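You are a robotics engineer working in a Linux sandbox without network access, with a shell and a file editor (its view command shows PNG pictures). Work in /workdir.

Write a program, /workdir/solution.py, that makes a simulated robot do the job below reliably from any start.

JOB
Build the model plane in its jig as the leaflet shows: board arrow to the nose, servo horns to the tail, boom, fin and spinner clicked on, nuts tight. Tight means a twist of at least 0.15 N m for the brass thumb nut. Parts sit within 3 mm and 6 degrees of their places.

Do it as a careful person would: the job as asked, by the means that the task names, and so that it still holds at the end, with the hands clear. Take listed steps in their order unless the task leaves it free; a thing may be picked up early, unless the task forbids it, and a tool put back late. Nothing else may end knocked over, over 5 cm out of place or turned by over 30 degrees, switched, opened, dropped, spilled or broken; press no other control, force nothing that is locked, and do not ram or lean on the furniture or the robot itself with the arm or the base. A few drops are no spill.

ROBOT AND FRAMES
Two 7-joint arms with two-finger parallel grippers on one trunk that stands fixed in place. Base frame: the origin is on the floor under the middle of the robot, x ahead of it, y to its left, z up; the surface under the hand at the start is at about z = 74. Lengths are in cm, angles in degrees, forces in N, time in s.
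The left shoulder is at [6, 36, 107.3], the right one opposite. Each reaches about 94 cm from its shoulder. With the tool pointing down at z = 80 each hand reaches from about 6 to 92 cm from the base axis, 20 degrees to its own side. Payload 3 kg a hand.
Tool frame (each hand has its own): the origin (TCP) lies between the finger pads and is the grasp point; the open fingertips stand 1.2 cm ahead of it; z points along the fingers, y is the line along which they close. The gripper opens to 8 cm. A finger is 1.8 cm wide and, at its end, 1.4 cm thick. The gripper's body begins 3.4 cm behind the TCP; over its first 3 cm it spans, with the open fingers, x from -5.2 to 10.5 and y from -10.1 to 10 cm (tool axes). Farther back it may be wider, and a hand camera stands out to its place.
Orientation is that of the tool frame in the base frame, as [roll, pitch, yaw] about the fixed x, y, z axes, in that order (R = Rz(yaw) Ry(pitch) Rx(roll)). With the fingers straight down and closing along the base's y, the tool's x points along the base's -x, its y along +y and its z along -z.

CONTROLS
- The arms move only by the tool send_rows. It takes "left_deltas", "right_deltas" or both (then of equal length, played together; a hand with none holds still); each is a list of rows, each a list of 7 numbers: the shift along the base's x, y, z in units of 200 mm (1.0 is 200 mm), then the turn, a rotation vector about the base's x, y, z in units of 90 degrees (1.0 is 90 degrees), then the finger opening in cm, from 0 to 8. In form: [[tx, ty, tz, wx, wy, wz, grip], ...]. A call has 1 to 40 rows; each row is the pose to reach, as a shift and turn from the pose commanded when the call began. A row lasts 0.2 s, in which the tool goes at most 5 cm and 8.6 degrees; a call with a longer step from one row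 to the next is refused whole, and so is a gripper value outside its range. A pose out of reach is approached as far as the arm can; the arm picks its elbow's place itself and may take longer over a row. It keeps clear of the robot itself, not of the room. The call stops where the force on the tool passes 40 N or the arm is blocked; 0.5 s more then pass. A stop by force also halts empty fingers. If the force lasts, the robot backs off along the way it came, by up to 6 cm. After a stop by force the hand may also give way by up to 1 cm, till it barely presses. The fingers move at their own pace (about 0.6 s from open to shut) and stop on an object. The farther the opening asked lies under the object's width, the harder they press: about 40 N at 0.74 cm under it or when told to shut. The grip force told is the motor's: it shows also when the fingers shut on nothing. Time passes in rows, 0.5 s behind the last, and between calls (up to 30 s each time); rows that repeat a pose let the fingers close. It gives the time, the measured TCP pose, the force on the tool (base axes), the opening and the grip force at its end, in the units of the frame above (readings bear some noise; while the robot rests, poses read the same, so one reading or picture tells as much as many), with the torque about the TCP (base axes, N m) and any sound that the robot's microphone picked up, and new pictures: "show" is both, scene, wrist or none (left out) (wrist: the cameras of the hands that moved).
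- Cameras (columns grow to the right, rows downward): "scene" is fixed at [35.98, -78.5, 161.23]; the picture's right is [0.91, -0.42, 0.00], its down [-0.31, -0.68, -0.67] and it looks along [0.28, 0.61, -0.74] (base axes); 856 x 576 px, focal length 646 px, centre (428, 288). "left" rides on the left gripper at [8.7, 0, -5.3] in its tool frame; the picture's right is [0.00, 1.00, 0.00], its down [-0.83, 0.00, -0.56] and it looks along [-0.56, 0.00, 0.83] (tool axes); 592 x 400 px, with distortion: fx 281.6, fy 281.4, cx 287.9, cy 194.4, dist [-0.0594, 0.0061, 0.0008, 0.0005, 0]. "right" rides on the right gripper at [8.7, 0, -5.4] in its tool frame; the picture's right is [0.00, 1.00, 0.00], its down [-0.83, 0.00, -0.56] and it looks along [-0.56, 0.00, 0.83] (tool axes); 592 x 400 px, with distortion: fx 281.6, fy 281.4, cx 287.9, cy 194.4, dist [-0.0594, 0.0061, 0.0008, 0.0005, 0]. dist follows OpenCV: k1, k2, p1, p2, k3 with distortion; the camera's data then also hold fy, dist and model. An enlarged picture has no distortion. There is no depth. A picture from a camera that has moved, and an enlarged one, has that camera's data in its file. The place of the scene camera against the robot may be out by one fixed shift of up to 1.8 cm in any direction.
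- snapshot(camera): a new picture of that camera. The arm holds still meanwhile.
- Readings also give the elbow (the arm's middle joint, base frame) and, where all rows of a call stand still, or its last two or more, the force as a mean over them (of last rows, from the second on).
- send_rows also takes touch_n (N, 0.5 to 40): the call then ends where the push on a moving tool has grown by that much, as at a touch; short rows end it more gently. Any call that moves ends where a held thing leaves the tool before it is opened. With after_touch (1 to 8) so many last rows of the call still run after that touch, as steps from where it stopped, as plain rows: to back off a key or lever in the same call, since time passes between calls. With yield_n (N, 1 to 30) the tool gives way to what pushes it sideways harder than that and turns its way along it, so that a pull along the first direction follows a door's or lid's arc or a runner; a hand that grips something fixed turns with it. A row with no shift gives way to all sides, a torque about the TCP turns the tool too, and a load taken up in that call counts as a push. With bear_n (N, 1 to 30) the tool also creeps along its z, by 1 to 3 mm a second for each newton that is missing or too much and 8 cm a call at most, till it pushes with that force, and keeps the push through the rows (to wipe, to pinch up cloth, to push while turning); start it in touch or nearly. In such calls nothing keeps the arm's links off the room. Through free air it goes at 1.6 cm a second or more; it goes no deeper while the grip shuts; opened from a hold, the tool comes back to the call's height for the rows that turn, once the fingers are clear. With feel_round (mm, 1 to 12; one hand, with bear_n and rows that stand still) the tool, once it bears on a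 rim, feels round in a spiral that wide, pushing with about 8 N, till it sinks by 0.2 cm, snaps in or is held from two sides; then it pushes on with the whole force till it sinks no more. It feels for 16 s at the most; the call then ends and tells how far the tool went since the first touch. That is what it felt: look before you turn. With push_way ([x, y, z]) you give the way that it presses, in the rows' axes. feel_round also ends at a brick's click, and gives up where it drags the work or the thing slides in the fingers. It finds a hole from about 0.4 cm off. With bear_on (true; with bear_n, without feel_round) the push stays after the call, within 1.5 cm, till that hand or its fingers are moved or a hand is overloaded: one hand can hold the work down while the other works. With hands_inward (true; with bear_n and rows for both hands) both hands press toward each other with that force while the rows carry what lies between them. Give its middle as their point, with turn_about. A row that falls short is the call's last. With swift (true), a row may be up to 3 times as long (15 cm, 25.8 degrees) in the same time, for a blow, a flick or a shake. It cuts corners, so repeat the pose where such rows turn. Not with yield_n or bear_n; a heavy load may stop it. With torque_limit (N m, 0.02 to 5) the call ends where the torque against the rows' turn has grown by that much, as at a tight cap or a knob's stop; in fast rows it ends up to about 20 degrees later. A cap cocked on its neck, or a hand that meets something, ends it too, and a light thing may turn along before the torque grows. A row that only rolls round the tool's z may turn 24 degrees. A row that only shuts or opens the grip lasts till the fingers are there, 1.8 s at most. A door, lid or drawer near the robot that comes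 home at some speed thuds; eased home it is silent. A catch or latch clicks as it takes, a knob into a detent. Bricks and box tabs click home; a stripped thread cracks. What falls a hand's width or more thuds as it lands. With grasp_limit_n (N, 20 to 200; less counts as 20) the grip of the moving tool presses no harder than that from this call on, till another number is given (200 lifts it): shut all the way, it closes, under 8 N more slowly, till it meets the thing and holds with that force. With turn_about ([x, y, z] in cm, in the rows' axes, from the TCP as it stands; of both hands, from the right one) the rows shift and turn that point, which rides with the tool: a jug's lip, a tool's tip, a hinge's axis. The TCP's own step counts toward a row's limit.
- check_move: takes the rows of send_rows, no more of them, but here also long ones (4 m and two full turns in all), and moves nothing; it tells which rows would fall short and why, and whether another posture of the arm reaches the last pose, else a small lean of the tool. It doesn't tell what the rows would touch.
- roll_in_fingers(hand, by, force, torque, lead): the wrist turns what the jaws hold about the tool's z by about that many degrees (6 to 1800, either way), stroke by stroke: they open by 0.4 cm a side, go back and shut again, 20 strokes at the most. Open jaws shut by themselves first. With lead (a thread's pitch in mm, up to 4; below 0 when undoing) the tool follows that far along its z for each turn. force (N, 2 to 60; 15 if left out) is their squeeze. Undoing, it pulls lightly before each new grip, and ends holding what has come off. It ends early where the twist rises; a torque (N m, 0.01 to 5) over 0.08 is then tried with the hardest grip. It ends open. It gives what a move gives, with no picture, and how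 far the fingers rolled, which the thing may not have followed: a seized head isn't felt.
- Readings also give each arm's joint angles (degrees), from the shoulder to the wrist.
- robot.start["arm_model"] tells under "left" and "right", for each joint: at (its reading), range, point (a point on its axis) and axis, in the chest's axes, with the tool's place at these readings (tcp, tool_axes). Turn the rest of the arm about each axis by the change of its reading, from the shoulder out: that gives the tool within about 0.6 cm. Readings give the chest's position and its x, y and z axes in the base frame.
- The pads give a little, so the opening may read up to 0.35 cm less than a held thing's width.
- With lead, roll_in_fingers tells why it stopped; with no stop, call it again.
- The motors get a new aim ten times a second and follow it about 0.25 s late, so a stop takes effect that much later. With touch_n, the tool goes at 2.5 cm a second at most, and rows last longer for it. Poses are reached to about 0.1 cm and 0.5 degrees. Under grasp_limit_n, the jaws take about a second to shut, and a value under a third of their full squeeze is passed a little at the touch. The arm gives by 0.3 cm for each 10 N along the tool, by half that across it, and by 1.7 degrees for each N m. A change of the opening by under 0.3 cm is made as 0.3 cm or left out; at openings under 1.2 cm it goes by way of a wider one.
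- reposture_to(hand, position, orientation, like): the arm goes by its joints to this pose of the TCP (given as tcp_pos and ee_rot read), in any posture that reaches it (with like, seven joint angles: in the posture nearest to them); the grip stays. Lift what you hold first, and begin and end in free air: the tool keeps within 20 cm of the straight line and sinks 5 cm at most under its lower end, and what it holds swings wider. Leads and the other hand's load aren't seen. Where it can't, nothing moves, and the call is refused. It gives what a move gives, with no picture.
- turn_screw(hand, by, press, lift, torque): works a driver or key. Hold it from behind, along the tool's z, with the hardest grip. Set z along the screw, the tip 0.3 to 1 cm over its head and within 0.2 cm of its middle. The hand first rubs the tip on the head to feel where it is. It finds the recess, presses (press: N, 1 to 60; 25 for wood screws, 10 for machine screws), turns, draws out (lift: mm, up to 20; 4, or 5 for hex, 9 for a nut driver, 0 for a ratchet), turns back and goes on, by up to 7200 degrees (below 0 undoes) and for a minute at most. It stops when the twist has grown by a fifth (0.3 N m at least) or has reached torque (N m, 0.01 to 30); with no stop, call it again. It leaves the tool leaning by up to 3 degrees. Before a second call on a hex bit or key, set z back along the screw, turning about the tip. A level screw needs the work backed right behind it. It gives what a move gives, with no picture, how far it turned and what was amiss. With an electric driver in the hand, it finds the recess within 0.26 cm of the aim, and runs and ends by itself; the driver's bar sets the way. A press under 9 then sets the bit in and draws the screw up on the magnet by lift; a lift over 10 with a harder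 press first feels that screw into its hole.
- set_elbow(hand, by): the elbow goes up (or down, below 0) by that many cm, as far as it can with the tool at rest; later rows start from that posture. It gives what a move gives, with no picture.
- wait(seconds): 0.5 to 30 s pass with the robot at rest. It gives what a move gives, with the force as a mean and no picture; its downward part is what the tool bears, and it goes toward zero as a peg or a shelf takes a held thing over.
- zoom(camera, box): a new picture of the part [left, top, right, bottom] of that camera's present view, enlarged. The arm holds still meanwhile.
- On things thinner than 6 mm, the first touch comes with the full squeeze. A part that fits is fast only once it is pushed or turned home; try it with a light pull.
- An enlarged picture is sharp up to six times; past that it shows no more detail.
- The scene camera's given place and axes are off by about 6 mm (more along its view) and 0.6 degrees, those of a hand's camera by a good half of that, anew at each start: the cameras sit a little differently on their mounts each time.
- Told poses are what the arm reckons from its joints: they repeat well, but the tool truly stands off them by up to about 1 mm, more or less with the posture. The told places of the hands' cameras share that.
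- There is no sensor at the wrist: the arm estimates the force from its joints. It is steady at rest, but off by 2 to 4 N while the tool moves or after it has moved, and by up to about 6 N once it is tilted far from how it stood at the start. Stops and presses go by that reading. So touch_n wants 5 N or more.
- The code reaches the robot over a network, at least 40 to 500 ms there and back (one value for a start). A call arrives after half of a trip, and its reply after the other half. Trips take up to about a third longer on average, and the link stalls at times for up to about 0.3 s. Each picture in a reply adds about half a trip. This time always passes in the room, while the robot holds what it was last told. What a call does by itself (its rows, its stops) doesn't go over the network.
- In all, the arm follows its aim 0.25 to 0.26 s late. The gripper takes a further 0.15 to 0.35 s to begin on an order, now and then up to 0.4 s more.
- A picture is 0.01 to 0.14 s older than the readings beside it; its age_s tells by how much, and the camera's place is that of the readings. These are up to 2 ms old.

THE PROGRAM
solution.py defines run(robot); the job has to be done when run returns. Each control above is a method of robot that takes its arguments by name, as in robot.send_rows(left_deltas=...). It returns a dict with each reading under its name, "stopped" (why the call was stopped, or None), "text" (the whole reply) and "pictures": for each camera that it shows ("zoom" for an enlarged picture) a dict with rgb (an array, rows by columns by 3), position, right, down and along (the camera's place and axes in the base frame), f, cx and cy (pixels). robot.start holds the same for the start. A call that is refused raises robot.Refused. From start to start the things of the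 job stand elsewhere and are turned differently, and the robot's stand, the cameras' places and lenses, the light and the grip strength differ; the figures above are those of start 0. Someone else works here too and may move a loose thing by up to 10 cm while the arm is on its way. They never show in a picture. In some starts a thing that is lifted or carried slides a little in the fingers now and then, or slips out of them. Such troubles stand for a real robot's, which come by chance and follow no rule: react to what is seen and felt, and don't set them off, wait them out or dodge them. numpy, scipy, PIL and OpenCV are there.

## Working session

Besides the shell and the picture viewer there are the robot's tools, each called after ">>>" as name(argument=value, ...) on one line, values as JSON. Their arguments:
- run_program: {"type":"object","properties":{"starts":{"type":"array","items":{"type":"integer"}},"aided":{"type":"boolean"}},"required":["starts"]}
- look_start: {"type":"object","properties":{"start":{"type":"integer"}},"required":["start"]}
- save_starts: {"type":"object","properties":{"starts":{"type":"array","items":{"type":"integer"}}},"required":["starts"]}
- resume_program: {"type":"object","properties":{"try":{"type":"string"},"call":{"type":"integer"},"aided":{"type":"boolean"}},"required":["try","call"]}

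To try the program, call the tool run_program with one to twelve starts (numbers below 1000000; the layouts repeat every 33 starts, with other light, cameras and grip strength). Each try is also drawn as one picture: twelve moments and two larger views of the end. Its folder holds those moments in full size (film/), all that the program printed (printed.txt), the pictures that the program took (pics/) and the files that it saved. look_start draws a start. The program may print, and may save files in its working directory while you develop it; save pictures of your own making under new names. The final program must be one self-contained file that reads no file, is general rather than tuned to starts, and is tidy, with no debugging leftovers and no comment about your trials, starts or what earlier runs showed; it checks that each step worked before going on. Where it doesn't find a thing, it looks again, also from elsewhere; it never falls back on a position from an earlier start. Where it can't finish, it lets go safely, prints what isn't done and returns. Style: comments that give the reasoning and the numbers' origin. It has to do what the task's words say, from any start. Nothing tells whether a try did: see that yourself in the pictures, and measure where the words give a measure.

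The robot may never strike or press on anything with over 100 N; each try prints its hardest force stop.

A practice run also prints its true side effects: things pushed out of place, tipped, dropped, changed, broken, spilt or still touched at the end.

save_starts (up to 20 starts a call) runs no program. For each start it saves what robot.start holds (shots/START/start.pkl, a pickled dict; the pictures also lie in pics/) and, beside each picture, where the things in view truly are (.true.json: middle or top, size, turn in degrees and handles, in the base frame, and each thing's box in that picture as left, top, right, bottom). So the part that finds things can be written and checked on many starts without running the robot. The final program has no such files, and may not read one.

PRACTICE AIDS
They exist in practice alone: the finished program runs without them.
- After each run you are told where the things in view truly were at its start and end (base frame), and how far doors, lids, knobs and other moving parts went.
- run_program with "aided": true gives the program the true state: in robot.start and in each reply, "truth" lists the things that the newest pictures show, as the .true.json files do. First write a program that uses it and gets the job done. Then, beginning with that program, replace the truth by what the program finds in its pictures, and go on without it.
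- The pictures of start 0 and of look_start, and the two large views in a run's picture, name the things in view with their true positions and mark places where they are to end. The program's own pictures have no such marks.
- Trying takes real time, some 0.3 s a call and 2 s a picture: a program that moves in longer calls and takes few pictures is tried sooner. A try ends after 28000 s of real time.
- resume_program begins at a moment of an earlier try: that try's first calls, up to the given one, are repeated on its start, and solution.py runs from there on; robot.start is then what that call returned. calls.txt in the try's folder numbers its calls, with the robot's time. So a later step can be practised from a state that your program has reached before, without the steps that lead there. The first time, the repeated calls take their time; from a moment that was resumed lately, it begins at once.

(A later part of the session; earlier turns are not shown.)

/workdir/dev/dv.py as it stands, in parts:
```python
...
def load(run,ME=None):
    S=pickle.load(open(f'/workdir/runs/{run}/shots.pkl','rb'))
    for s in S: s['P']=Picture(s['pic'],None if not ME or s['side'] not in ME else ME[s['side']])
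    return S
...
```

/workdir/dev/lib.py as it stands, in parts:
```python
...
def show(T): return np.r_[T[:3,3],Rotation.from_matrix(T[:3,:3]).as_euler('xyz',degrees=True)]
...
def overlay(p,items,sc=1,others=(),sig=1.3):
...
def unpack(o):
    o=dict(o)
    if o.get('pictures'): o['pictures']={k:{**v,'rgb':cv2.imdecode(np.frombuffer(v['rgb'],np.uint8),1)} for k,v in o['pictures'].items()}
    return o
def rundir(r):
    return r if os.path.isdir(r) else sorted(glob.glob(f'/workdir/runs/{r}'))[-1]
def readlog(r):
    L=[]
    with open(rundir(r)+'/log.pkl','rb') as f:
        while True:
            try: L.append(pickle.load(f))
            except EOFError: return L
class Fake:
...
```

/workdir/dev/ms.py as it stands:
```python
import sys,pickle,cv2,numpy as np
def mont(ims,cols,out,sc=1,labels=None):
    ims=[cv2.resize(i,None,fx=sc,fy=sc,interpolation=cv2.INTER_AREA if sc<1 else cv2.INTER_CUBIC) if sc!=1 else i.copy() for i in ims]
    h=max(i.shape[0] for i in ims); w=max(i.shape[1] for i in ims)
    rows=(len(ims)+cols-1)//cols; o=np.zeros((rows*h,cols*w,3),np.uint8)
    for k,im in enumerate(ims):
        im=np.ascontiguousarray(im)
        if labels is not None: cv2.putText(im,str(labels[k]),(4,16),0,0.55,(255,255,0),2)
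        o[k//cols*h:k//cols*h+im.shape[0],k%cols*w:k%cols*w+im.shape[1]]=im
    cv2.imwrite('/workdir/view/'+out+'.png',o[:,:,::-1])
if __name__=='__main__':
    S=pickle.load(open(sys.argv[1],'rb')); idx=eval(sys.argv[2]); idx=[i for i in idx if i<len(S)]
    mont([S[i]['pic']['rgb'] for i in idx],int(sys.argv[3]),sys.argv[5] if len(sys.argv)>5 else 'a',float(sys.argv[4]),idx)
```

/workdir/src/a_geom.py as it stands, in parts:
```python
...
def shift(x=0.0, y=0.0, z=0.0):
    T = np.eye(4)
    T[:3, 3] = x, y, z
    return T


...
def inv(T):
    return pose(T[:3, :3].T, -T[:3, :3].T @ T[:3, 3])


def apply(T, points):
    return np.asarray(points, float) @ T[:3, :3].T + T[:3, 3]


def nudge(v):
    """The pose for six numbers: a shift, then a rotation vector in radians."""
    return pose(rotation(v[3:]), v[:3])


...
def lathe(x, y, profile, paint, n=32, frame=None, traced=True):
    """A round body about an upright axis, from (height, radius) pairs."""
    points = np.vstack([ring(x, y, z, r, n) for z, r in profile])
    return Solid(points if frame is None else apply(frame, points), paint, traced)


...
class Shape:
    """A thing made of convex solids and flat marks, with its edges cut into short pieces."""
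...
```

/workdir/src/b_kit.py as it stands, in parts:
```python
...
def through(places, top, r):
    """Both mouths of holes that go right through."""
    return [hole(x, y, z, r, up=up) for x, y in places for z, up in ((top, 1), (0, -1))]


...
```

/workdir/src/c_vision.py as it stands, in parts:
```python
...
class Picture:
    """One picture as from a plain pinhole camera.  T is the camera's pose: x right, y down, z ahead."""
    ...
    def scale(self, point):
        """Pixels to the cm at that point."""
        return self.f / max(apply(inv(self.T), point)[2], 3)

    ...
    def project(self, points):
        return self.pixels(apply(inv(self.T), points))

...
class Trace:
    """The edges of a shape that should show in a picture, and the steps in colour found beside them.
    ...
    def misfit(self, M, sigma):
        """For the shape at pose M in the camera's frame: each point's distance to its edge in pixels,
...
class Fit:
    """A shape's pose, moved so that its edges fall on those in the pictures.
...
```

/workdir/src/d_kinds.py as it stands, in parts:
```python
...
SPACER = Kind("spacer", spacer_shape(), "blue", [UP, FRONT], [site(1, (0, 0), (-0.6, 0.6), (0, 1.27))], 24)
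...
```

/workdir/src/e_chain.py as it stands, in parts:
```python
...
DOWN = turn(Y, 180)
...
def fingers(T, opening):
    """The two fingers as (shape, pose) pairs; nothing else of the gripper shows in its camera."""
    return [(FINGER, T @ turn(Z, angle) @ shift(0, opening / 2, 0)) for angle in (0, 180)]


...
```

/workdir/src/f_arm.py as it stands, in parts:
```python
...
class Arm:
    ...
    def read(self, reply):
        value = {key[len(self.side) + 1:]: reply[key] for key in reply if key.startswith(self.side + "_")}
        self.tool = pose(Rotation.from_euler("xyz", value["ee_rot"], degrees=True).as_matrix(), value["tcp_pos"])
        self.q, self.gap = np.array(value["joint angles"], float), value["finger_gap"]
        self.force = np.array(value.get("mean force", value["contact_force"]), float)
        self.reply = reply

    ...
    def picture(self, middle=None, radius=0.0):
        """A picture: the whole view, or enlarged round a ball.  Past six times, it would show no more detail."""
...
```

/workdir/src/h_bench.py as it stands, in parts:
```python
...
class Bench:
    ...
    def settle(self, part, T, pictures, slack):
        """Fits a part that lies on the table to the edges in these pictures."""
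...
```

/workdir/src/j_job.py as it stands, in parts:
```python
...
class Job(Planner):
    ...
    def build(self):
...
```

```bash
cd /workdir && cat >> dev/lib.py <<'EOF'
class Log:
    """a run's calls; at(n) puts the bench's arms as they were after call n and gives that call's picture"""
    def __init__(s,r):
        s.d=rundir(r); L=readlog(r); s.calls=[e for e in L if e[0]=='call']; s.states=pickle.load(open(s.d+'/states.pkl','rb'))
        s.b=Job(Fake(unpack(L[0][1]))); s.b.log=lambda *a:None
    def state(s,n):
        S=[S for S in s.states if S['n']<=n][-1]; b=s.b; b.plane,b.leaflet=S['plane'],S['leaflet']
        for a,(e,c) in zip(b.arms,S['cams']): a.camera.error,a.camera.cast=e,c
        for p,T,m in zip(b.parts,S['parts'],S['mounted']): p.T,p.mounted=T,m
        return b
    def at(s,n):
        o=next(e[3] for e in s.calls[n-1::-1] if 'left_tcp_pos' in e[3])
        for a in s.b.arms: a.read(o); a.aim=a.tool
        e=s.calls[n-1]; s.arm=s.b.arms[(e[2].get('camera') or e[2].get('hand') or ('left' if 'left_deltas' in e[2] else 'right'))=='right']
        if e[3].get('pictures'): return Picture(list(unpack(e[3])['pictures'].values())[0],s.arm.camera,fingers(s.arm.tool,s.arm.gap))
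EOF
cat > dev/h1.py <<'EOF'
exec(open('/workdir/dev/lib.py').read())
g=Log('021_start0'); b=g.state(134); ims=[]
for n in (126,149,154,164):
    p=g.at(n); a=g.arm
    T0=a.tool@inv(shift(0.3,0,1.57)@DOWN)
    f=Fit(SPACER.shape,T0,[p],(0.5,0.06,0.5,1,10,1),1.0,a.tool,a.tool[:3,3])
    print(n,f.support,f.moved[:3],np.degrees(f.moved[3:]),a.gap)
    im=overlay(p,[(SPACER.shape,f.T)],1,sig=2); ims.append(im)
mont(ims,2,'a',1.3)
EOF
python dev/h1.py; grep -n "" runs/021_start0/calls.txt | sed -n 120,126p; python - <<'EOF'
exec(open('/workdir/dev/lib.py').read())
L=[e for e in readlog('021_start0') if e[0]=='call']
for i,e in enumerate(L,1):
    o=e[3]
    if 'left_finger_gap' in o and 'left_deltas' in e[2] and e[2]['left_deltas'][0][6]==0 and o['left_grasp_force']<35: print(i,o['left_finger_gap'],o['left_grasp_force'])
    if 'left_finger_gap' in o and e[1]=='reposture_to' and 1<o['left_grasp_force']<35: print(i,'r',o['left_finger_gap'],o['left_grasp_force'])
EOF
```

```text
126 0.6563771149491532 [-0.29  0.07  0.15] [0.6  2.95 0.08] 1.06
149 0.8132646526154294 [-0.09  0.06  0.18] [ 0.   -1.46  0.06] 1.1
154 0.6927780122020235 [-0.17  0.11  0.2 ] [1.01 2.86 0.19] 1.1
164 0.6952067931168482 [-0.17  0.09  0.23] [0.33 2.99 0.13] 1.1
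120:120 216.8 s send_rows
121:121 218.6 s send_rows
122:122 220.3 s reposture_to
123:123 222.9 s reposture_to
124:124 224.1 s reposture_to
125:125 225.2 s send_rows
126:126 225.6 s zoom
144 1.18 0.2
460 r 0.0 27.7
461 r 0.0 27.9
462 r 0.0 27.6
464 r 0.0 27.6
465 r 0.0 28.3
466 r 0.0 27.7
468 r 0.0 27.6
501 r 0.0 31.0
502 r 0.0 30.7
504 r 0.0 30.9
506 r 0.0 31.3
```

View /workdir/view/a.png

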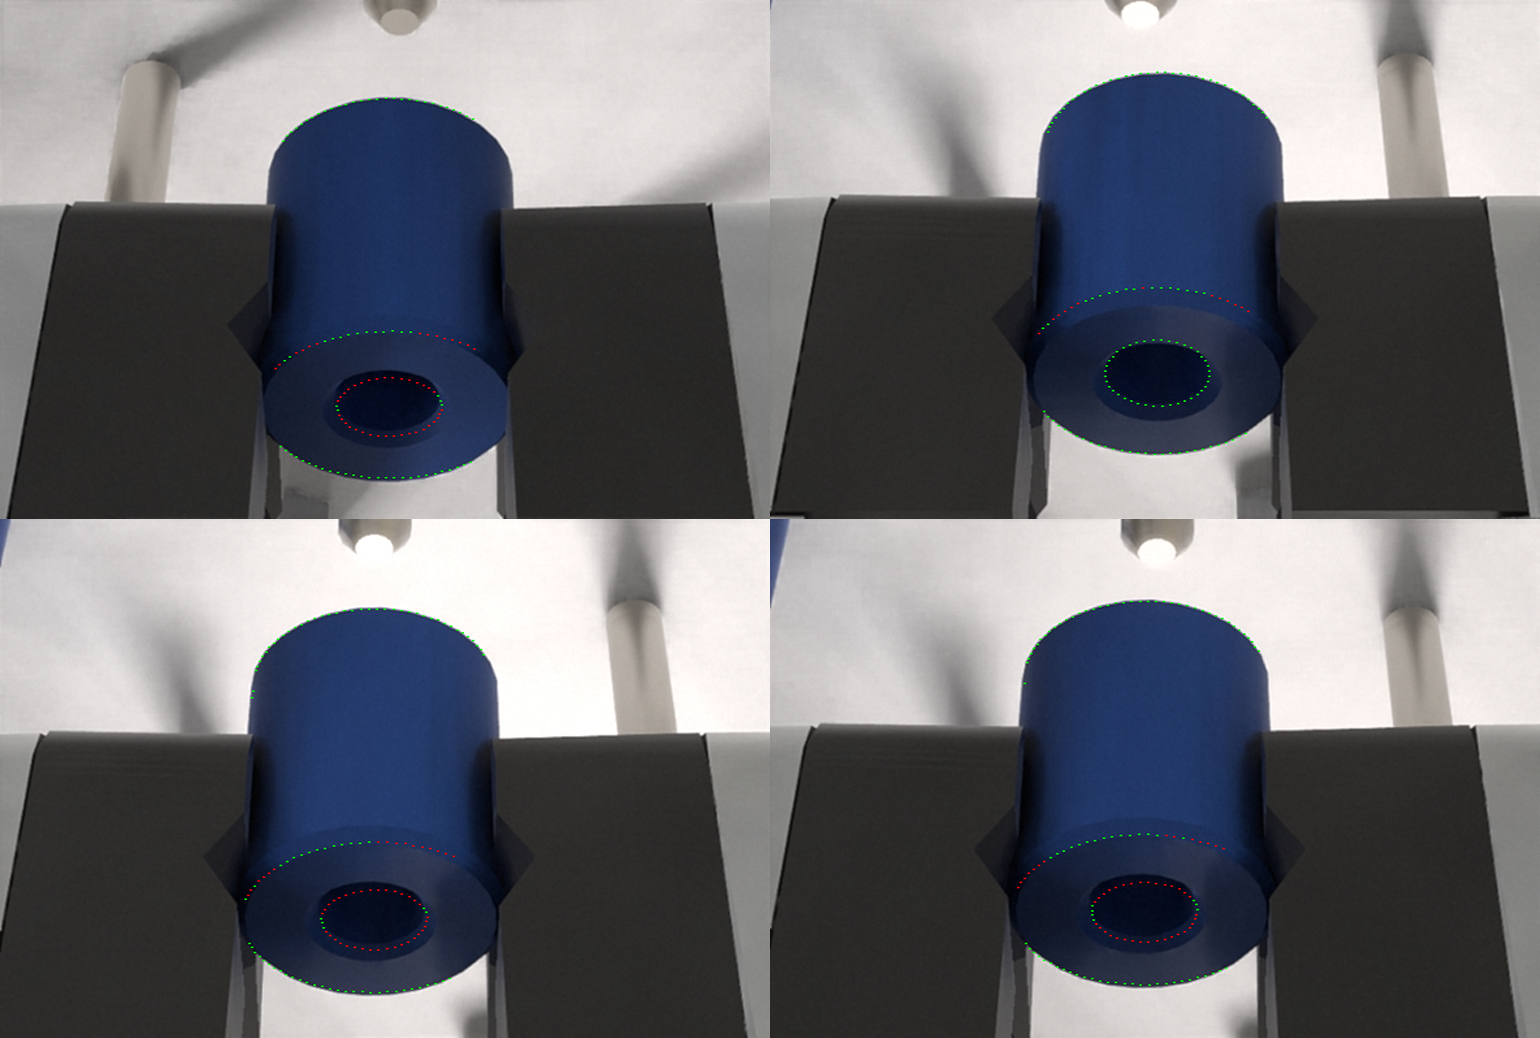

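```bash
cd /workdir && ls shots | head -30 | tr '\n' ' '; python - <<'EOF'
import json,glob
f=sorted(glob.glob('shots/0/pics/*.true.json'))
print(f)
d=json.load(open(f[0]))
for t in (d if isinstance(d,list) else d.get('things',d)): print(json.dumps(t)[:260])
EOF
cat dev/m8.py | head -75
```

```text
0 1 10 11 12 13 14 15 16 17 18 19 2 20 21 22 3 4 5 6 7 8 9 ['shots/0/pics/000_left.true.json', 'shots/0/pics/000_right.true.json', 'shots/0/pics/000_scene.true.json']
{"name": "yellow battery", "centre": [73.1, 44.2, 75.1], "size": [6.2, 3.0, 2.2], "yaw": 67.0, "tilt": 0, "foot_top_z": [74.0, 76.2], "box": [354, 161, 400, 195]}
{"name": "purple receiver", "centre": [49.3, 9.9, 74.9], "size": [2.2, 4.0, 1.8], "yaw": 133.0, "tilt": 0, "foot_top_z": [74.0, 75.8], "box": [87, -22, 137, 24]}
{"name": "tail servo", "centre": [44.5, 18.1, 75.8], "size": [4.4, 1.3, 3.6], "yaw": 86.0, "tilt": 0, "foot_top_z": [74.0, 77.6]}
{"name": "tail servo", "centre": [56.6, 8.2, 75.8], "size": [4.4, 1.3, 3.6], "yaw": -89.0, "tilt": 0, "foot_top_z": [74.0, 77.6], "box": [93, 60, 130, 76]}
{"name": "blue spacer", "centre": [41.4, 38.0, 74.6], "size": [1.2, 1.2, 1.3], "yaw": 119.0, "tilt": 0, "foot_top_z": [74.0, 75.3]}
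{"name": "blue spacer", "centre": [55.4, 16.9, 74.6], "size": [1.2, 1.2, 1.3], "yaw": -92.0, "tilt": 0, "foot_top_z": [74.0, 75.3], "box": [176, 49, 189, 61]}
{"name": "blue spacer", "centre": [62.1, 27.9, 74.6], "size": [1.2, 1.2, 1.3], "yaw": -93.0, "tilt": 0, "foot_top_z": [74.0, 75.3], "box": [267, 102, 276, 113]}
{"name": "blue spacer", "centre": [76.4, 3.4, 74.6], "size": [1.2, 1.2, 1.3], "yaw": 18.0, "tilt": 0, "foot_top_z": [74.0, 75.3], "box": [122, 189, 133, 199]}
{"name": "controller board", "centre": [71.4, -16.9, 74.5], "size": [5.0, 5.0, 1.1], "yaw": 46.0, "tilt": 0, "foot_top_z": [74.0, 75.1], "box": [-11, 167, 23, 186]}
{"name": "cardboard tailplane", "centre": [51.5, 30.3, 74.6], "size": [5.2, 15.2, 1.2], "yaw": -92.0, "tilt": 0, "foot_top_z": [74.0, 75.2], "box": [267, -26, 315, 85]}
{"name": "green-tipped wing", "centre": [60.5, -47.7, 75.5], "size": [8.8, 14.4, 3.0], "yaw": 29.0, "tilt": 0, "foot_top_z": [74.0, 77.0]}
{"name": "red-tipped wing", "centre": [79.5, -40.8, 75.5], "size": [8.8, 14.4, 3.0], "yaw": -157.0, "tilt": 0, "foot_top_z": [74.0, 77.0]}
{"name": "wing bridge", "centre": [82.0, -24.0, 74.4], "size": [2.6, 13.4, 0.8], "yaw": 7.0, "tilt": 0, "foot_top_z": [74.0, 74.8], "box": [-27, 209, 33, 229]}
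{"name": "red motor", "centre": [47.4, -1.9, 76.7], "size": [3.8, 3.8, 5.5], "yaw": 107.0, "tilt": 0, "foot_top_z": [74.0, 79.5], "box": [-20, -16, 40, 14]}
{"name": "small propeller", "centre": [85.0, 30.2, 74.5], "size": [15.2, 1.7, 1.0], "yaw": -151.0, "tilt": 0, "foot_top_z": [74.0, 75.0], "box": [265, 203, 307, 259]}
{"name": "tail boom", "centre": [67.9, 11.5, 75.9], "size": [17.8, 2.0, 3.8], "yaw": -88.0, "tilt": 0, "foot_top_z": [74.0, 77.8], "box": [102, 136, 223, 159]}
exec(open('/workdir/dev/dv.py').read())
C=pickle.load(open('/workdir/dev/cal1011.pkl','rb'))
ME={'r11':C['009_start11'][1]['right'],'l10':C['009_start10'][1]['left'],'l11':np.eye(4)}
if os.path.exists('/workdir/dev/l11.pkl'): ME['l11']=pickle.load(open('/workdir/dev/l11.pkl','rb'))
S1=load('009_start11',{'right':ME['r11'],'left':ME['l11']}); S0=load('009_start10',{'left':ME['l10']})
P=lambda x,y,a:shift(x,y,74)@turn(Z,a)
class N:
    def __init__(s,p): s.__dict__.update(p)
M={}
def model(name,T,shots,me,**par):
    def d(f): M[name]=dict(T=T,shots=shots,me=me,par=par,build=lambda p:f(N(p))); return f
    return d
tag=lambda S,t:[s for s in S if s['tag']==t]
m1={'right':'r11','left':'l11'}; m0={'left':'l10'}
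@model('battery',P(63.7,32.2,72),tag(S1,'battery'),m1,a=3.1,b=1.5,h=2.2,r=.25,la=2.3,lb=1.1,lm=.3)
def _(p): return Shape([box(-p.a,p.a,-p.b,p.b,0,p.h,'y',p.r)],[mark(rectangle(-p.la,p.la,-p.lb,p.lb),p.h,'w')])
@model('receiver',P(53.1,4.6,4),tag(S1,'receiver'),m1,a=1.1,b=2,h=1.8,r=.15)
def _(p): return Shape([box(-p.a,p.a,-p.b,p.b,0,p.h,'y',p.r)])
def wing(p,s):
    return Shape([box(-p.a,p.a,-p.b,p.b,0,p.h,'g'),slab([(p.t0,s*p.b),(p.l0,s*p.b),(p.l1,s*p.sp),(p.t1,s*p.sp)],0,p.th,'c')],
     [hole(x,0,p.h,p.hr) for x in (-p.hx,p.hx)]+[mark([(p.l0-p.w,s*p.b),(p.l0,s*p.b),(p.l1,s*p.sp),(p.l1-p.w,s*(p.sp-.2))],p.th,'k'),mark([(p.t1,s*p.tip),(p.k1,s*p.tip),(p.l1-p.w-.1,s*p.sp),(p.t1,s*p.sp)],p.th,'r'),mark(rectangle(p.lx-.02,p.lx+.02,s*2.2,s*11),p.th,'k')],step=.12)
wp=dict(a=2.4,b=.9,h=3.,t0=-6.4,l0=2.4,l1=-1.3,t1=-6.,sp=13.5,th=.35,hr=.35,hx=1.2,w=.9,tip=11.1,k1=-1.7,lx=-4.2)
model('rwing',P(77.1,-36.9,-16)@shift(2,-6.3,0),tag(S1,'rwing'),m1,**wp)(lambda p:wing(p,1))
model('gwing',P(45.6,-41.5,-69)@shift(2,6.3,0),tag(S1,'gwing'),m1,**wp)(lambda p:wing(p,-1))
@model('tailplane',P(49.8,46.7,111)@shift(-.5,-.3,0),tag(S1,'tailplane'),m1,a=2.2,b=.8,h=1.2,t0=-2.2,l0=3.1,l1=.7,t1=-2.2,sp=7.6,th=.35,hr=.3,hx=1.2,w=.9)
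def _(p): return Shape([box(-p.a,p.a,-p.b,p.b,0,p.h,'g')]+[slab([(p.t0,s*p.b),(p.l0,s*p.b),(p.l1,s*p.sp),(p.t1,s*p.sp)],0,p.th,'c') for s in (-1,1)],
     [hole(x,0,p.h,p.hr) for x in (-p.hx,p.hx)]+[mark([(p.l0-p.w,s*p.b),(p.l0,s*p.b),(p.l1,s*p.sp),(p.l1-p.w,s*(p.sp-.25))],p.th,'k') for s in (-1,1)],step=.12)
@model('board',P(75.6,-18.3,46),tag(S1,'board')[:4],m1,a=2.5,t=.2,hx=1.8,hr=.25,c0=-1.05,c1=1.05,ci=2.,co=2.5,ch=1.1,k0=-1.7,k1=-.5,kw=.6,kh=.35,a0=-.2,a1=.9,a2=2.3,aw=.3,ah=.9)
def _(p): return Shape([box(-p.a,p.a,-p.a,p.a,0,p.t,'g'),box(p.k0,p.k1,-p.kw,p.kw,p.t,p.kh,'k')]+[box(p.c0,p.c1,s*p.ci,s*p.co,p.t,p.ch,'k') for s in (-1,1)],
   [hole(x,y,p.t,p.hr) for x in (-p.hx,p.hx) for y in (-p.hx,p.hx)]+[mark([(p.a0,-p.aw),(p.a1,-p.aw),(p.a1,-p.ah),(p.a2,0),(p.a1,p.ah),(p.a1,p.aw),(p.a0,p.aw)],p.t,'r')])
@model('motor',P(40.7,-2.7,160),tag(S1,'motor'),m1,a=1.9,t=.3,r=1.4,h1=2.3,h2=2.55,r2=1.15,cr=.6,ch=2.9,sr=.25,sh=5.5)
def _(p): return Shape([box(-p.a,p.a,-p.a,p.a,0,p.t,'k'),lathe(0,0,[(p.t,p.r),(p.h1,p.r),(p.h2,p.r2)],'r'),lathe(0,0,[(p.h2,p.cr),(p.ch,p.cr)],'s'),lathe(0,0,[(p.ch,p.sr),(p.sh-.15,p.sr),(p.sh,p.sr-.1)],'s',16)])
@model('spacer',P(45.5,-27,0),tag(S1,'spacer'),m1,r=.6,h=1.3,hr=.25,c=.06)
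def _(p): return Shape([lathe(0,0,[(0,p.r),(p.h,p.r)],'b')],[hole(0,0,p.h,p.hr)],step=.04)
@model('servo',P(43.9,25.4,-178)@shift(.3,0,0),tag(S1,'servo'),m1,a=1.4,b=.65,h=2.5,fa=1.95,fb=.6,f0=1.8,f1=2.0,gx=-.7,gr=.62,gh=2.9,sx=.1,sr=.3,sh=2.85,ur=.42,uh=3.6,w=.25,he=-2.5,h0=3.35,h1=3.55)
def _(p): return Shape([box(-p.a,p.a,-p.b,p.b,0,p.h,'g'),box(-p.fa,p.fa,-p.fb,p.fb,p.f0,p.f1,'g'),lathe(p.gx,0,[(p.h,p.gr),(p.gh,p.gr)],'g'),lathe(p.sx,0,[(p.h,p.sr),(p.sh,p.sr)],'g'),lathe(p.gx,0,[(p.gh,p.ur),(p.uh,p.ur)],'w'),box(p.he,p.gx,-p.w,p.w,p.h0,p.h1,'w')],step=.06)
@model('boom',P(39.9,27.8,101)@shift(6.9,1.9,1)@turn(X,90),tag(S0,'boom'),m0,a=2.,b=1.,h=2.,w=.7,bh=1.4,t1=-11.4,t0=-15.8,tb=1.,th=1.4,p1=-12.2,p0=-14.6,pr=.25,ph=3.8,hx=1.,hr=.33)
def _(p): return Shape([box(-p.a,p.a,-p.b,p.b,0,p.h,'o'),box(p.t1,-p.a,-p.w,p.w,0,p.bh,'o'),box(p.t0,p.t1,-p.tb,p.tb,0,p.th,'o')]+[lathe(x,0,[(p.th,p.pr),(p.ph-.15,p.pr),(p.ph,p.pr-.1)],'o',16) for x in (p.p0,p.p1)],[hole(x,0,p.h,p.hr) for x in (-p.hx,p.hx)],step=.1)
@model('bridge',P(73.2,19.7,-170),tag(S0,'bridge')[:4],m0,a=1.3,b=6.7,h=.8,hy=5.5,hr=.35)
def _(p): return Shape([box(-p.a,p.a,-p.b,p.b,0,p.h,'o')],[hole(0,y,p.h,p.hr) for y in (-p.hy,p.hy)])
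BX=[.7,1.6,2.8,4,5.3,6.5,7.1,7.6]
@model('prop',P(79,40.1,24),tag(S0,'prop'),m0,r=.75,h=1.,hr=.28,z=.5,**{f'w{i}':w for i,w in enumerate([.33,.55,.8,.85,.77,.52,.33,.08])},**{f'v{i}':-.01 for i in range(8)})
def _(p):
    o=[lathe(0,0,[(0,p.r),(p.h,p.r)],'k')]; d=p.__dict__
    for s in (-1,1):
        for i in range(7): o.append(Solid([(s*BX[j],s*e*d[f'w{j}'],p.z+e*d[f'v{j}']+t) for j in (i,i+1) for e in (-1,1) for t in (-.03,.03)],'k'))
    return Shape(o,[hole(0,0,p.h,p.hr)])
def at(S,i,u,v,z): return S[i]['P'].on_level((u,v),z)
c=at(S1,60,158,152,75.3)
@model('nut',P(c[0],c[1],0),tag(S1,'nut'),m1,r=1.2,h=1.3,hr=.33)
def _(p): return Shape([lathe(0,0,[(0,p.r),(p.h,p.r)],'b')],[hole(0,0,p.h,p.hr)],step=.04)
a=at(S1,16,535,143,75.15); b=at(S1,16,338,65,75.15); d=unit(b-a)
@model('spinner',pose(np.array([Z,np.cross(d,Z),d]).T,a),tag(S1,'spinner'),m1,r=1.15,h0=1.2,r1=1.08,r2=.9,r3=.62,r4=.3,h=3.,hr=.3)
def _(p): return Shape([lathe(0,0,[(0,p.r),(p.h0,p.r),(1.7,p.r1),(2.2,p.r2),(2.6,p.r3),(2.9,p.r4),(p.h,.05)],'w')],[hole(0,0,0,p.hr,up=-1)],step=.05)
a=at(S1,24,292,312,75.8); b=at(S1,24,461,296,75.8); ex=unit(a-b); ez=np.cross(Z,ex); 
if ez@(at(S1,24,420,0,75)-a)<0: ez=-ez
@model('fin',pose(np.array([ex,np.cross(ez,ex),ez]).T,(a+b)/2-[0,0,.9]),tag(S1,'fin'),m1,a=2.4,b=.9,h=1.5,t0=-2.3,l0=2.4,l1=-1.,t1=-2.8,sp=8.,th=.15,w=.85)
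def _(p):
    R=turn(X,90)
    return Shape([box(-p.a,p.a,-p.b,p.b,0,p.h,'g'),slab([(p.t0,p.h),(p.l0,p.h),(p.l1,p.sp),(p.t1,p.sp)],-p.th,p.th,'c',R)],[mark([(p.l0-p.w,p.h),(p.l0,p.h),(p.l1,p.sp),(p.l1-p.w,p.sp-.3)],s*p.th,'k',R,s) for s in (-1,1)],step=.1)
st=pickle.load(open('/workdir/dev/parts.pkl','rb')) if os.path.exists('/workdir/dev/parts.pkl') else {}
for k,(T,par) in st.items(): M[k]['T']=T; M[k]['par'].update({a:b for a,b in par.items() if a in M[k]['par']})
def fit(k,free='all',sig=(6,4,2.5,1.5,1.1),cams=False,**kw):
    m=M[k]; print(k); kw.setdefault('pose_sd',(9,9,9,.02,.02,1))
    bundle(m['build'],m['par'],list(m['par']) if free=='all' else free,[m],ME if not cams else CM,sig=sig,cams=cams,verbose=False,**kw)
    sh=m['build'](m['par']); su=[Trace(s['P'],sh,m['T'],3).support(inv(s['P'].T)@m['T']) for s in m['shots']]
    print('  ',show(m['T']),round(np.concatenate(su).mean(),2),{a:round(float(b),2) for a,b in m['par'].items()})
def save(): pickle.dump({k:(m['T'],m['par']) for k,m in M.items()},open('/workdir/dev/parts.pkl','wb'))
def look(names,n=2,sc=1,cols=3):
    mont([overlay(s['P'],[(M[k]['build'](M[k]['par']),M[k]['T'])]) for k in names for s in [s for s in M[k]['shots'] if 'dist' not in s['pic']][:n]],cols,'a',sc)
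exec(sys.argv[1])
```

```bash
cd /workdir && cat dev/dv.py | cut -c1-260
```

```text
import os; os.environ["OPENBLAS_NUM_THREADS"]="1"
import sys,pickle,os
sys.path.insert(0,'/workdir/dev')
exec(open('/workdir/src/a_geom.py').read()); 
if os.path.exists('/workdir/src/b_kit.py'): exec(open('/workdir/src/b_kit.py').read())
exec(open('/workdir/src/c_vision.py').read())
from ms import mont
np.set_printoptions(precision=3,suppress=True,linewidth=170)
def load(run,ME=None):
    S=pickle.load(open(f'/workdir/runs/{run}/shots.pkl','rb'))
    for s in S: s['P']=Picture(s['pic'],None if not ME or s['side'] not in ME else ME[s['side']])
    return S
def tri(pics,uvs):
    A=np.zeros((3,3)); b=np.zeros(3)
    for p,uv in zip(pics,uvs):
        d=unit(p.T[:3,:3]@np.r_[(np.array(uv)-p.centre)/p.f,1]); Q=np.eye(3)-np.outer(d,d); A+=Q; b+=Q@p.eye
    return np.linalg.solve(A,b)
def overlay(p,items,sc=1,others=()):
    im=cv2.resize(p.rgb,None,fx=sc,fy=sc,interpolation=cv2.INTER_CUBIC)
    for sh,T in items:
        t=Trace(p,sh,T,3,[(a,b) for a,b in list(items)+list(others) if a is not sh or b is not T],most=1500); su=t.support(inv(p.T)@T,1.0)
        for uv,s in zip(t.uv,su):
            u,v=((uv+.5)*sc-.5).round().astype(int); im[v,u]=(0,255,0) if s>.4 else (255,0,0); im[v,min(u+1,im.shape[1]-1)]=im[v,u]
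    return im
def ortho(p,F,x0,x1,y0,y1,z,res,grid=1.0):
    """rectify onto plane z of frame F; x to the right, y up"""
    xs=np.arange(x0,x1,res); ys=np.arange(y1,y0,-res); G=np.stack([*np.meshgrid(xs,ys),np.full((len(ys),len(xs)),z)],-1)
    uv=p.project(apply(F,G)).astype(np.float32); im=cv2.remap(p.rgb,uv,None,cv2.INTER_CUBIC)
    if grid:
        o=im.copy()
        for x in np.arange(np.ceil(x0/grid)*grid,x1,grid):
            u=int(round((x-x0)/res)); cv2.line(o,(u,0),(u,len(ys)),(0,255,255),1); cv2.putText(im,f'{x:g}',(u+2,len(ys)-4),0,.35,(255,255,0),1); cv2.putText(o,f'{x:g}',(u+2,len(ys)-4),0,.35,(255,255,0),1)
        for y in np.arange(np.ceil(y0/grid)*grid,y1,grid):
            v=int(round((y1-y)/res)); cv2.line(o,(0,v),(len(xs),v),(0,255,255),1); cv2.putText(im,f'{y:g}',(2,v-2),0,.35,(255,255,0),1); cv2.putText(o,f'{y:g}',(2,v-2),0,.35,(255,255,0),1)
        im=cv2.addWeighted(im,.75,o,.25,0)
    return im
def bundle(build,par,free,groups,ME,sig=(4,2,1.2),cams=True,others=(),pose_sd=(9,9,9,1,1,1),jit=0.0,verbose=True):
    """groups: list of dict(T=pose, shots=[...], me={side:key}); fits shape parameters, poses and camera mounts.
    build(par)->Shape must keep topology under small changes"""
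    keys=sorted(ME) if cams else []
    for sg in sig:
        sh=build(par); D=[]
        from scipy.spatial import cKDTree
        for k in free:
            q=dict(par); q[k]+=0.003; s2=build(q)
            if len(s2.at)==len(sh.at) and np.abs(s2.at-sh.at).max()<.02: D.append((s2.at-sh.at)/.003)
            else:
                f=lambda s:np.c_[s.at,(s.n1+s.n2)*.3,np.abs(s.along)*.3]
                j=cKDTree(f(s2)).query(f(sh))[1]; d=s2.at[j]-sh.at; d-=s2.along[j]*np.sum(d*s2.along[j],1,keepdims=True); d[np.linalg.norm(d,axis=1)>.008]=0; D.append(d/.003)
        D=np.array(D).reshape(len(free),len(sh.at),3); dp=np.zeros(len(free))
        TR=[]
        for gi,g in enumerate(groups):
            for s in g['shots']:
                s['P'].T=s['P'].told@ME[g['me'][s['side']]]@s.get('jit',np.eye(4)); px=sg*(1 if 'dist' not in s['pic'] else .6)
                t=Trace(s['P'],sh,g['T'],3*px+1,g.get('others',()),most=900)
                if len(t.at)>10: TR.append((gi,s,t,max(px,.8)))
        stations=sorted({tuple(s['P'].told[:3,3]) for _,s,_,_ in TR}) if jit else []
        n=len(free)+6*len(groups)+6*len(keys)+6*len(stations)
        for it in range(6):
            H=np.zeros((n,n)); b=np.zeros(n); st=[]
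            for gi,s,t,px in TR:
                g=groups[gi]; key=g['me'][s['side']]; M=inv(s['P'].told@ME[key]@s.get('jit',np.eye(4)))@g['T']
                at=t.at+np.einsum('k,knj->nj',dp,D[:,t.index]); gap,w,sl=t.misfit(M,px,at); so=sl@M[:3,:3]
                J=np.zeros((len(gap),n)); J[:,:len(free)]=np.einsum('nj,knj->nk',so,D[:,t.index]); o=len(free)+6*gi; J[:,o:o+6]=by_nudge(so,at)
                if cams: o=len(free)+6*len(groups)+6*keys.index(key); J[:,o:o+6]=-by_nudge(sl,apply(M,at))
                if jit: o=n-6*len(stations)+6*stations.index(tuple(s['P'].told[:3,3])); J[:,o:o+6]=-by_nudge(sl,apply(M,at))
                H+=J.T@(J*w[:,None]); b+=J.T@(gap*w); st.append((np.sum(w*gap**2),w.sum(),len(w)))
            pr=np.r_[np.full(len(free),200.),np.tile(1/np.array(pose_sd)**2,len(groups)),np.tile([20,20,20,1e4,1e4,1e4],len(keys)),np.tile(np.array([1,1,1,900,900,900])*10/max(jit,1e-3)**2,len(stations))]
            for k,stn in enumerate(stations):
                s=[s for _,s,_,_ in TR if tuple(s['P'].told[:3,3])==stn][0]; Jm=s.get('jit',np.eye(4)); o=n-6*len(stations)+6*k; b[o:o+6]-=pr[o:o+6]*np.r_[Jm[:3,3],rotvec(Jm)]
            x=np.linalg.solve(H+np.diag(pr),b); dp+=x[:len(free)]
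            for gi,g in enumerate(groups): g['T']=g['T']@nudge(x[len(free)+6*gi:][:6])
            for ki,k in enumerate(keys): ME[k]=ME[k]@nudge(x[len(free)+6*len(groups)+6*ki:][:6])
            for g in groups:
                for s in g['shots']:
                    stn=tuple(s['P'].told[:3,3])
                    if stn in stations: s['jit']=s.get('jit',np.eye(4))@nudge(x[n-6*len(stations)+6*stations.index(stn):][:6])
        for k,d in zip(free,dp): par[k]+=d
        st=np.array(st).sum(0)
        if verbose: print(f'sigma {sg}: rms {np.sqrt(st[0]/st[1]):.2f} px, matched {st[1]/st[2]:.2f}')
    for g in groups:
        for s in g['shots']: s['P'].T=s['P'].told@ME[g['me'][s['side']]]@s.get('jit',np.eye(4))
    if verbose: print({k:round(float(par[k]),3) for k in free})
def show(T): return np.r_[T[:3,3],Rotation.from_matrix(T[:3,:3]).as_euler('xyz',degrees=True)]
```

```bash
cd /workdir && cat > dev/h2.py <<'EOF'
exec(open('/workdir/dev/lib.py').read())
g=Log('021_start0'); b=g.state(134)
p=g.at(6); ims=[]
for s in (-1,1):
    c=p.project(apply(g.arm.tool,(0,s*4.2,0.2))).astype(int); print(c)
    ims.append(cv2.resize(p.rgb[c[1]-40:c[1]+40,c[0]-50:c[0]+50],None,fx=6,fy=5,interpolation=cv2.INTER_CUBIC))
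for n in (90,111,133,140):
    q=g.at(n)
    if q is not None: ims.append(q.rgb)
mont([np.clip((i/255.)**.6*255,0,255).astype(np.uint8) for i in ims],3,'a',.85)
EOF
python dev/h2.py
```

```text
Traceback (most recent call last):
  File "/workdir/dev/h2.py", line 5, in <module>
    c=p.project(apply(g.arm.tool,(0,s*4.2,0.2))).astype(int); print(c)
      ^^^^^^^^^
AttributeError: 'NoneType' object has no attribute 'project'
```

View /workdir/view/a.png

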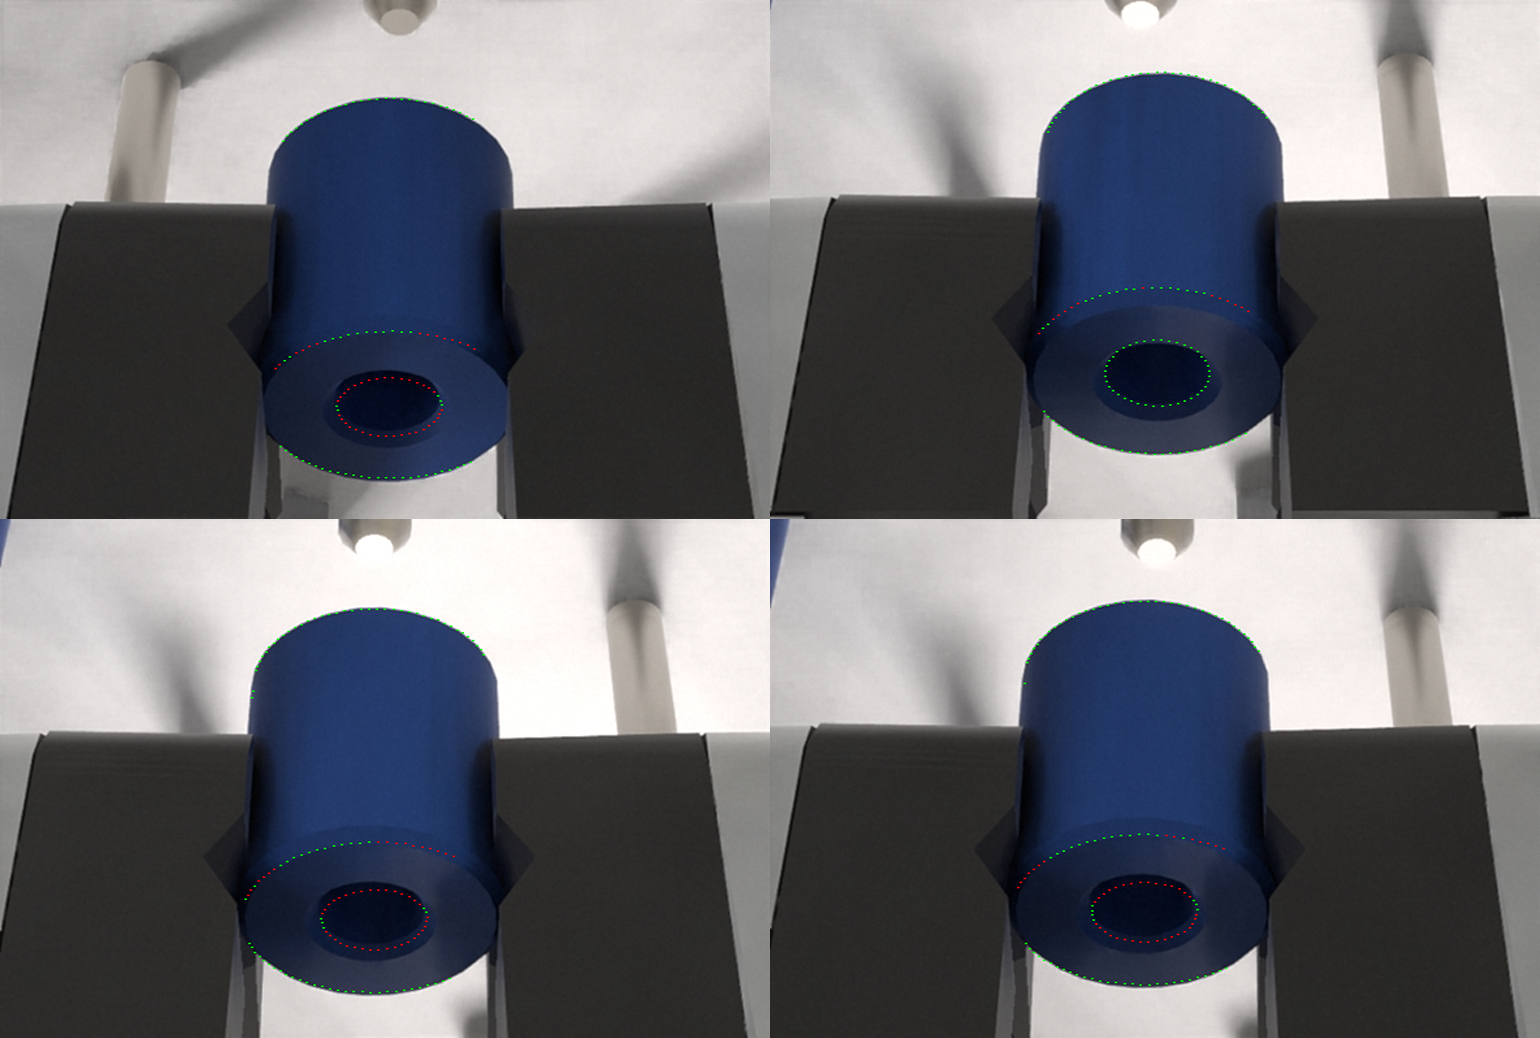

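```bash
cd /workdir && cat > dev/h2.py <<'EOF'
exec(open('/workdir/dev/lib.py').read())
g=Log('021_start0'); b=g.state(134)
print([i for i,e in enumerate(g.calls,1) if e[3].get('pictures')][:60])
ims=[]
for n in (76,96):
  p=g.at(n); 
p=g.at([i for i,e in enumerate(g.calls,1) if e[3].get('pictures')][1])
for s in (-1,1):
    c=p.project(apply(g.arm.tool,(0,s*4.2,0.2))).astype(int); print(c)
    ims.append(cv2.resize(p.rgb[c[1]-40:c[1]+40,c[0]-50:c[0]+50],None,fx=6,fy=5,interpolation=cv2.INTER_CUBIC))
for n in (84,91,111,133):
    q=g.at(n)
    if q is not None: ims.append(q.rgb)
mont([np.clip((i/255.)**.6*255,0,255).astype(np.uint8) for i in ims],3,'a',.7)
EOF
python dev/h2.py
```

```text
[3, 5, 7, 9, 11, 13, 15, 18, 20, 22, 24, 26, 28, 30, 34, 43, 44, 49, 50, 55, 64, 65, 70, 71, 76, 84, 85, 90, 91, 96, 105, 106, 111, 112, 117, 126, 127, 133, 134, 140, 149, 150, 154, 155, 159, 160, 164, 165, 173, 180, 189, 190, 194, 195, 199, 200, 204, 205, 213, 220]
[153 310]
[409 310]
```

View /workdir/view/a.png

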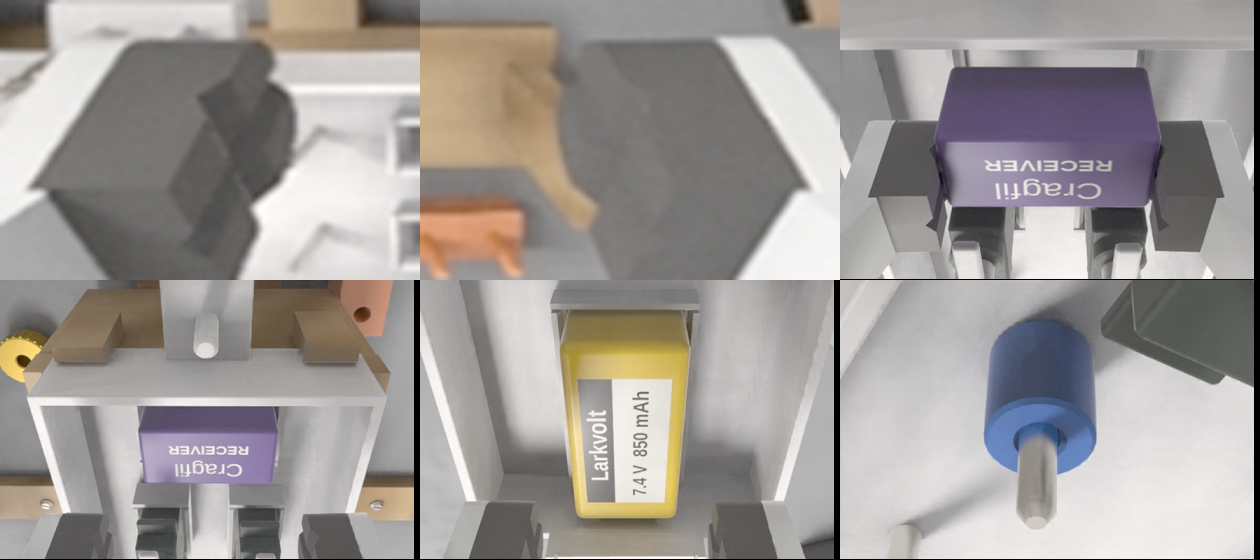

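```bash
cd /workdir && cat > dev/sf.py <<'EOF'
exec(open('/workdir/dev/lib.py').read())
np.set_printoptions(precision=3)
class N:
    def __init__(s,p): s.__dict__.update(p)
def sfit(build,par,free,groups,sig=(4,2.5,1.5)):
    """groups: dict(T, pics, others, sd=(6 numbers, about the part's own axes)); fits the sizes and each group's pose"""
    B=lambda p:build(N(p))
    for g in groups: g.setdefault('x',np.zeros(6)); g.setdefault('sd',(1,1,1,5,5,5)); g.setdefault('others',())
    for sg in sig:
        sh=B(par); D=[]
        for k in free:
            s2=B({**par,k:par[k]+.003})
            if len(s2.at)==len(sh.at) and np.abs(s2.at-sh.at).max()<.02: D.append((s2.at-sh.at)/.003)
            else:
                f=lambda s:np.c_[s.at,(s.n1+s.n2)*.3,np.abs(s.along)*.3]
                j=cKDTree(f(s2)).query(f(sh))[1]; d=s2.at[j]-sh.at; d-=s2.along[j]*np.sum(d*s2.along[j],1,keepdims=True); d[np.linalg.norm(d,axis=1)>.008]=0; D.append(d/.003)
        D=np.array(D).reshape(len(free),len(sh.at),3); dp=np.zeros(len(free)); TR=[]
        for gi,g in enumerate(groups):
            for p in g['pics']:
                px=max(1,sg*p.scale(g['T'][:3,3])/150); t=Trace(p,sh,g['T'],3*px+1,g['others'],most=900)
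                if len(t.at)>10: TR.append((gi,t,px,t.at.copy()))
        n=len(free)+6*len(groups)
        for it in range(8):
            H=np.zeros((n,n)); b=np.zeros(n); st=[]
            for gi,t,px,at0 in TR:
                M=inv(t.picture.T)@groups[gi]['T']; t.at=at0+np.einsum('k,knj->nj',dp,D[:,t.index]); gap,w,sl=t.misfit(M,px); so=sl@M[:3,:3]
                J=np.zeros((len(gap),n)); J[:,:len(free)]=np.einsum('nj,knj->nk',so,D[:,t.index]); o=len(free)+6*gi; J[:,o:o+6]=np.c_[so,np.cross(t.at,so)]
                st.append((np.sum(w*gap**2),w.sum(),len(w))); w=w*min(1,100/len(w)); H+=J.T@(J*w[:,None]); b+=J.T@(gap*w)
            pr=np.r_[np.full(len(free),100.),np.ravel([np.r_[g['sd'][:3],np.radians(g['sd'][3:])]**-2. for g in groups])]
            b[len(free):]-=pr[len(free):]*np.ravel([g['x'] for g in groups]); C=np.linalg.inv(H+np.diag(pr)); x=C@b; dp+=x[:len(free)]
            for gi,g in enumerate(groups): d=x[len(free)+6*gi:][:6]; g['T']=g['T']@nudge(d); g['x']+=d
        for k,d in zip(free,dp): par[k]+=d
    st=np.array(st).sum(0); print(f'rms {np.sqrt(st[0]/st[1]):.2f} px, matched {st[1]/st[2]:.2f}',{k:'%.3f~%.3f'%(par[k],np.sqrt(C[i,i])) for i,k in enumerate(free)})
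    return B(par)
def look(sh,groups,cols=3,sc=.85,most=6): mont([overlay(p,[(sh,g['T'])],1,g['others'],1.5) for g in groups for p in g['pics']][:most],cols,'a',sc)
def on_plane(p,uv,F,axis,c):
    "the point with coordinate `axis` = c in frame F that shows at uv"
    M=inv(F)@p.T; d=M[:3,:3]@np.r_[(np.array(uv)-p.centre)/p.f,1]; return M[:3,3]+d*(c-M[axis,3])/d[axis]
EOF
cat > dev/h3.py <<'EOF'
exec(open('/workdir/dev/sf.py').read())
g=Log('021_start0'); b=g.state(134)
p=g.at(149)
for uv in [(995,318),(1036,275),(1030,365),(1317,318),(1280,275),(1037,197),(1280,196),(836,197),(1484,195)]: print(on_plane(p,((uv[0]-770)/1.3,uv[1]/1.3),g.arm.tool,0,.9))
G=[]
for n in (126,149,154,164,189):
    p=g.at(n); a=g.arm; T0=a.tool@inv(shift(0.3,0,1.57)@DOWN)
    G.append(dict(T=Fit(SPACER.shape,T0,[p],(0.5,0.06,0.5,.5,.5,1),1.0,a.tool,a.tool[:3,3]).T,pics=[p],sd=(1,1,1,2,2,.1)))
b=g.state(112)
for n in (117,140):
    p=g.at(n); T=min([q.T for q in b.parts if q.kind is SPACER],key=lambda T:np.linalg.norm(T[:3,3]-g.arm.tool[:3,3]))
    G.append(dict(T=b.settle(b.parts[-4],T,[p],.5).T,pics=[p],sd=(1,1,1,.1,.1,.1)))
par=dict(r=.6,h=1.3,c=.06,hr=.3)
def sp(p): return Shape([lathe(0,0,[(0,p.r-p.c),(p.c,p.r),(p.h-p.c,p.r),(p.h,p.r-p.c)],'blue')],through([(0,0)],p.h,p.hr),step=.04)
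sh=sfit(sp,par,['h','c','hr'],G,(8,5,3,2))
for n,q in zip((126,149,154,164,189,117,140),G): g.at(n); print(n,show(inv(g.arm.tool)@q['T']@DOWN),q['T'][2,3])
look(sh,G[:2]+G[-2:],2,1.2)
EOF
python dev/h3.py
```

```text
[ 0.9   -0.624  0.271]
[ 0.9   -0.462  0.489]
[ 0.9   -0.459  0.043]
[0.9   0.755 0.272]
[0.9   0.604 0.489]
[ 0.9   -0.484  0.908]
[0.9   0.618 0.914]
[ 0.9   -1.396  0.908]
[0.9   1.546 0.92 ]
rms 0.74 px, matched 0.68 {'h': '1.346~0.005', 'c': '0.001~0.001', 'hr': '0.308~0.001'}
126 [-0.17   0.046  1.93   0.358  1.727  0.107] 83.95046376146264
149 [-0.041  0.05   1.98   0.205  1.73   0.05 ] 83.87012839860469
154 [-0.037  0.076  1.967  0.71   1.709  0.297] 84.09221388284557
164 [-0.029  0.079  2.     0.044  1.808  0.147] 84.03939512709495
189 [0.07  0.069 1.916 0.347 1.77  0.115] 83.95428552373637
117 [  0.254   0.064   8.123   0.154  -0.106 119.894] 73.96635131965614
140 [   0.325   -0.054    8.2      0.154    0.067 -164.958] 73.89961938450784
```

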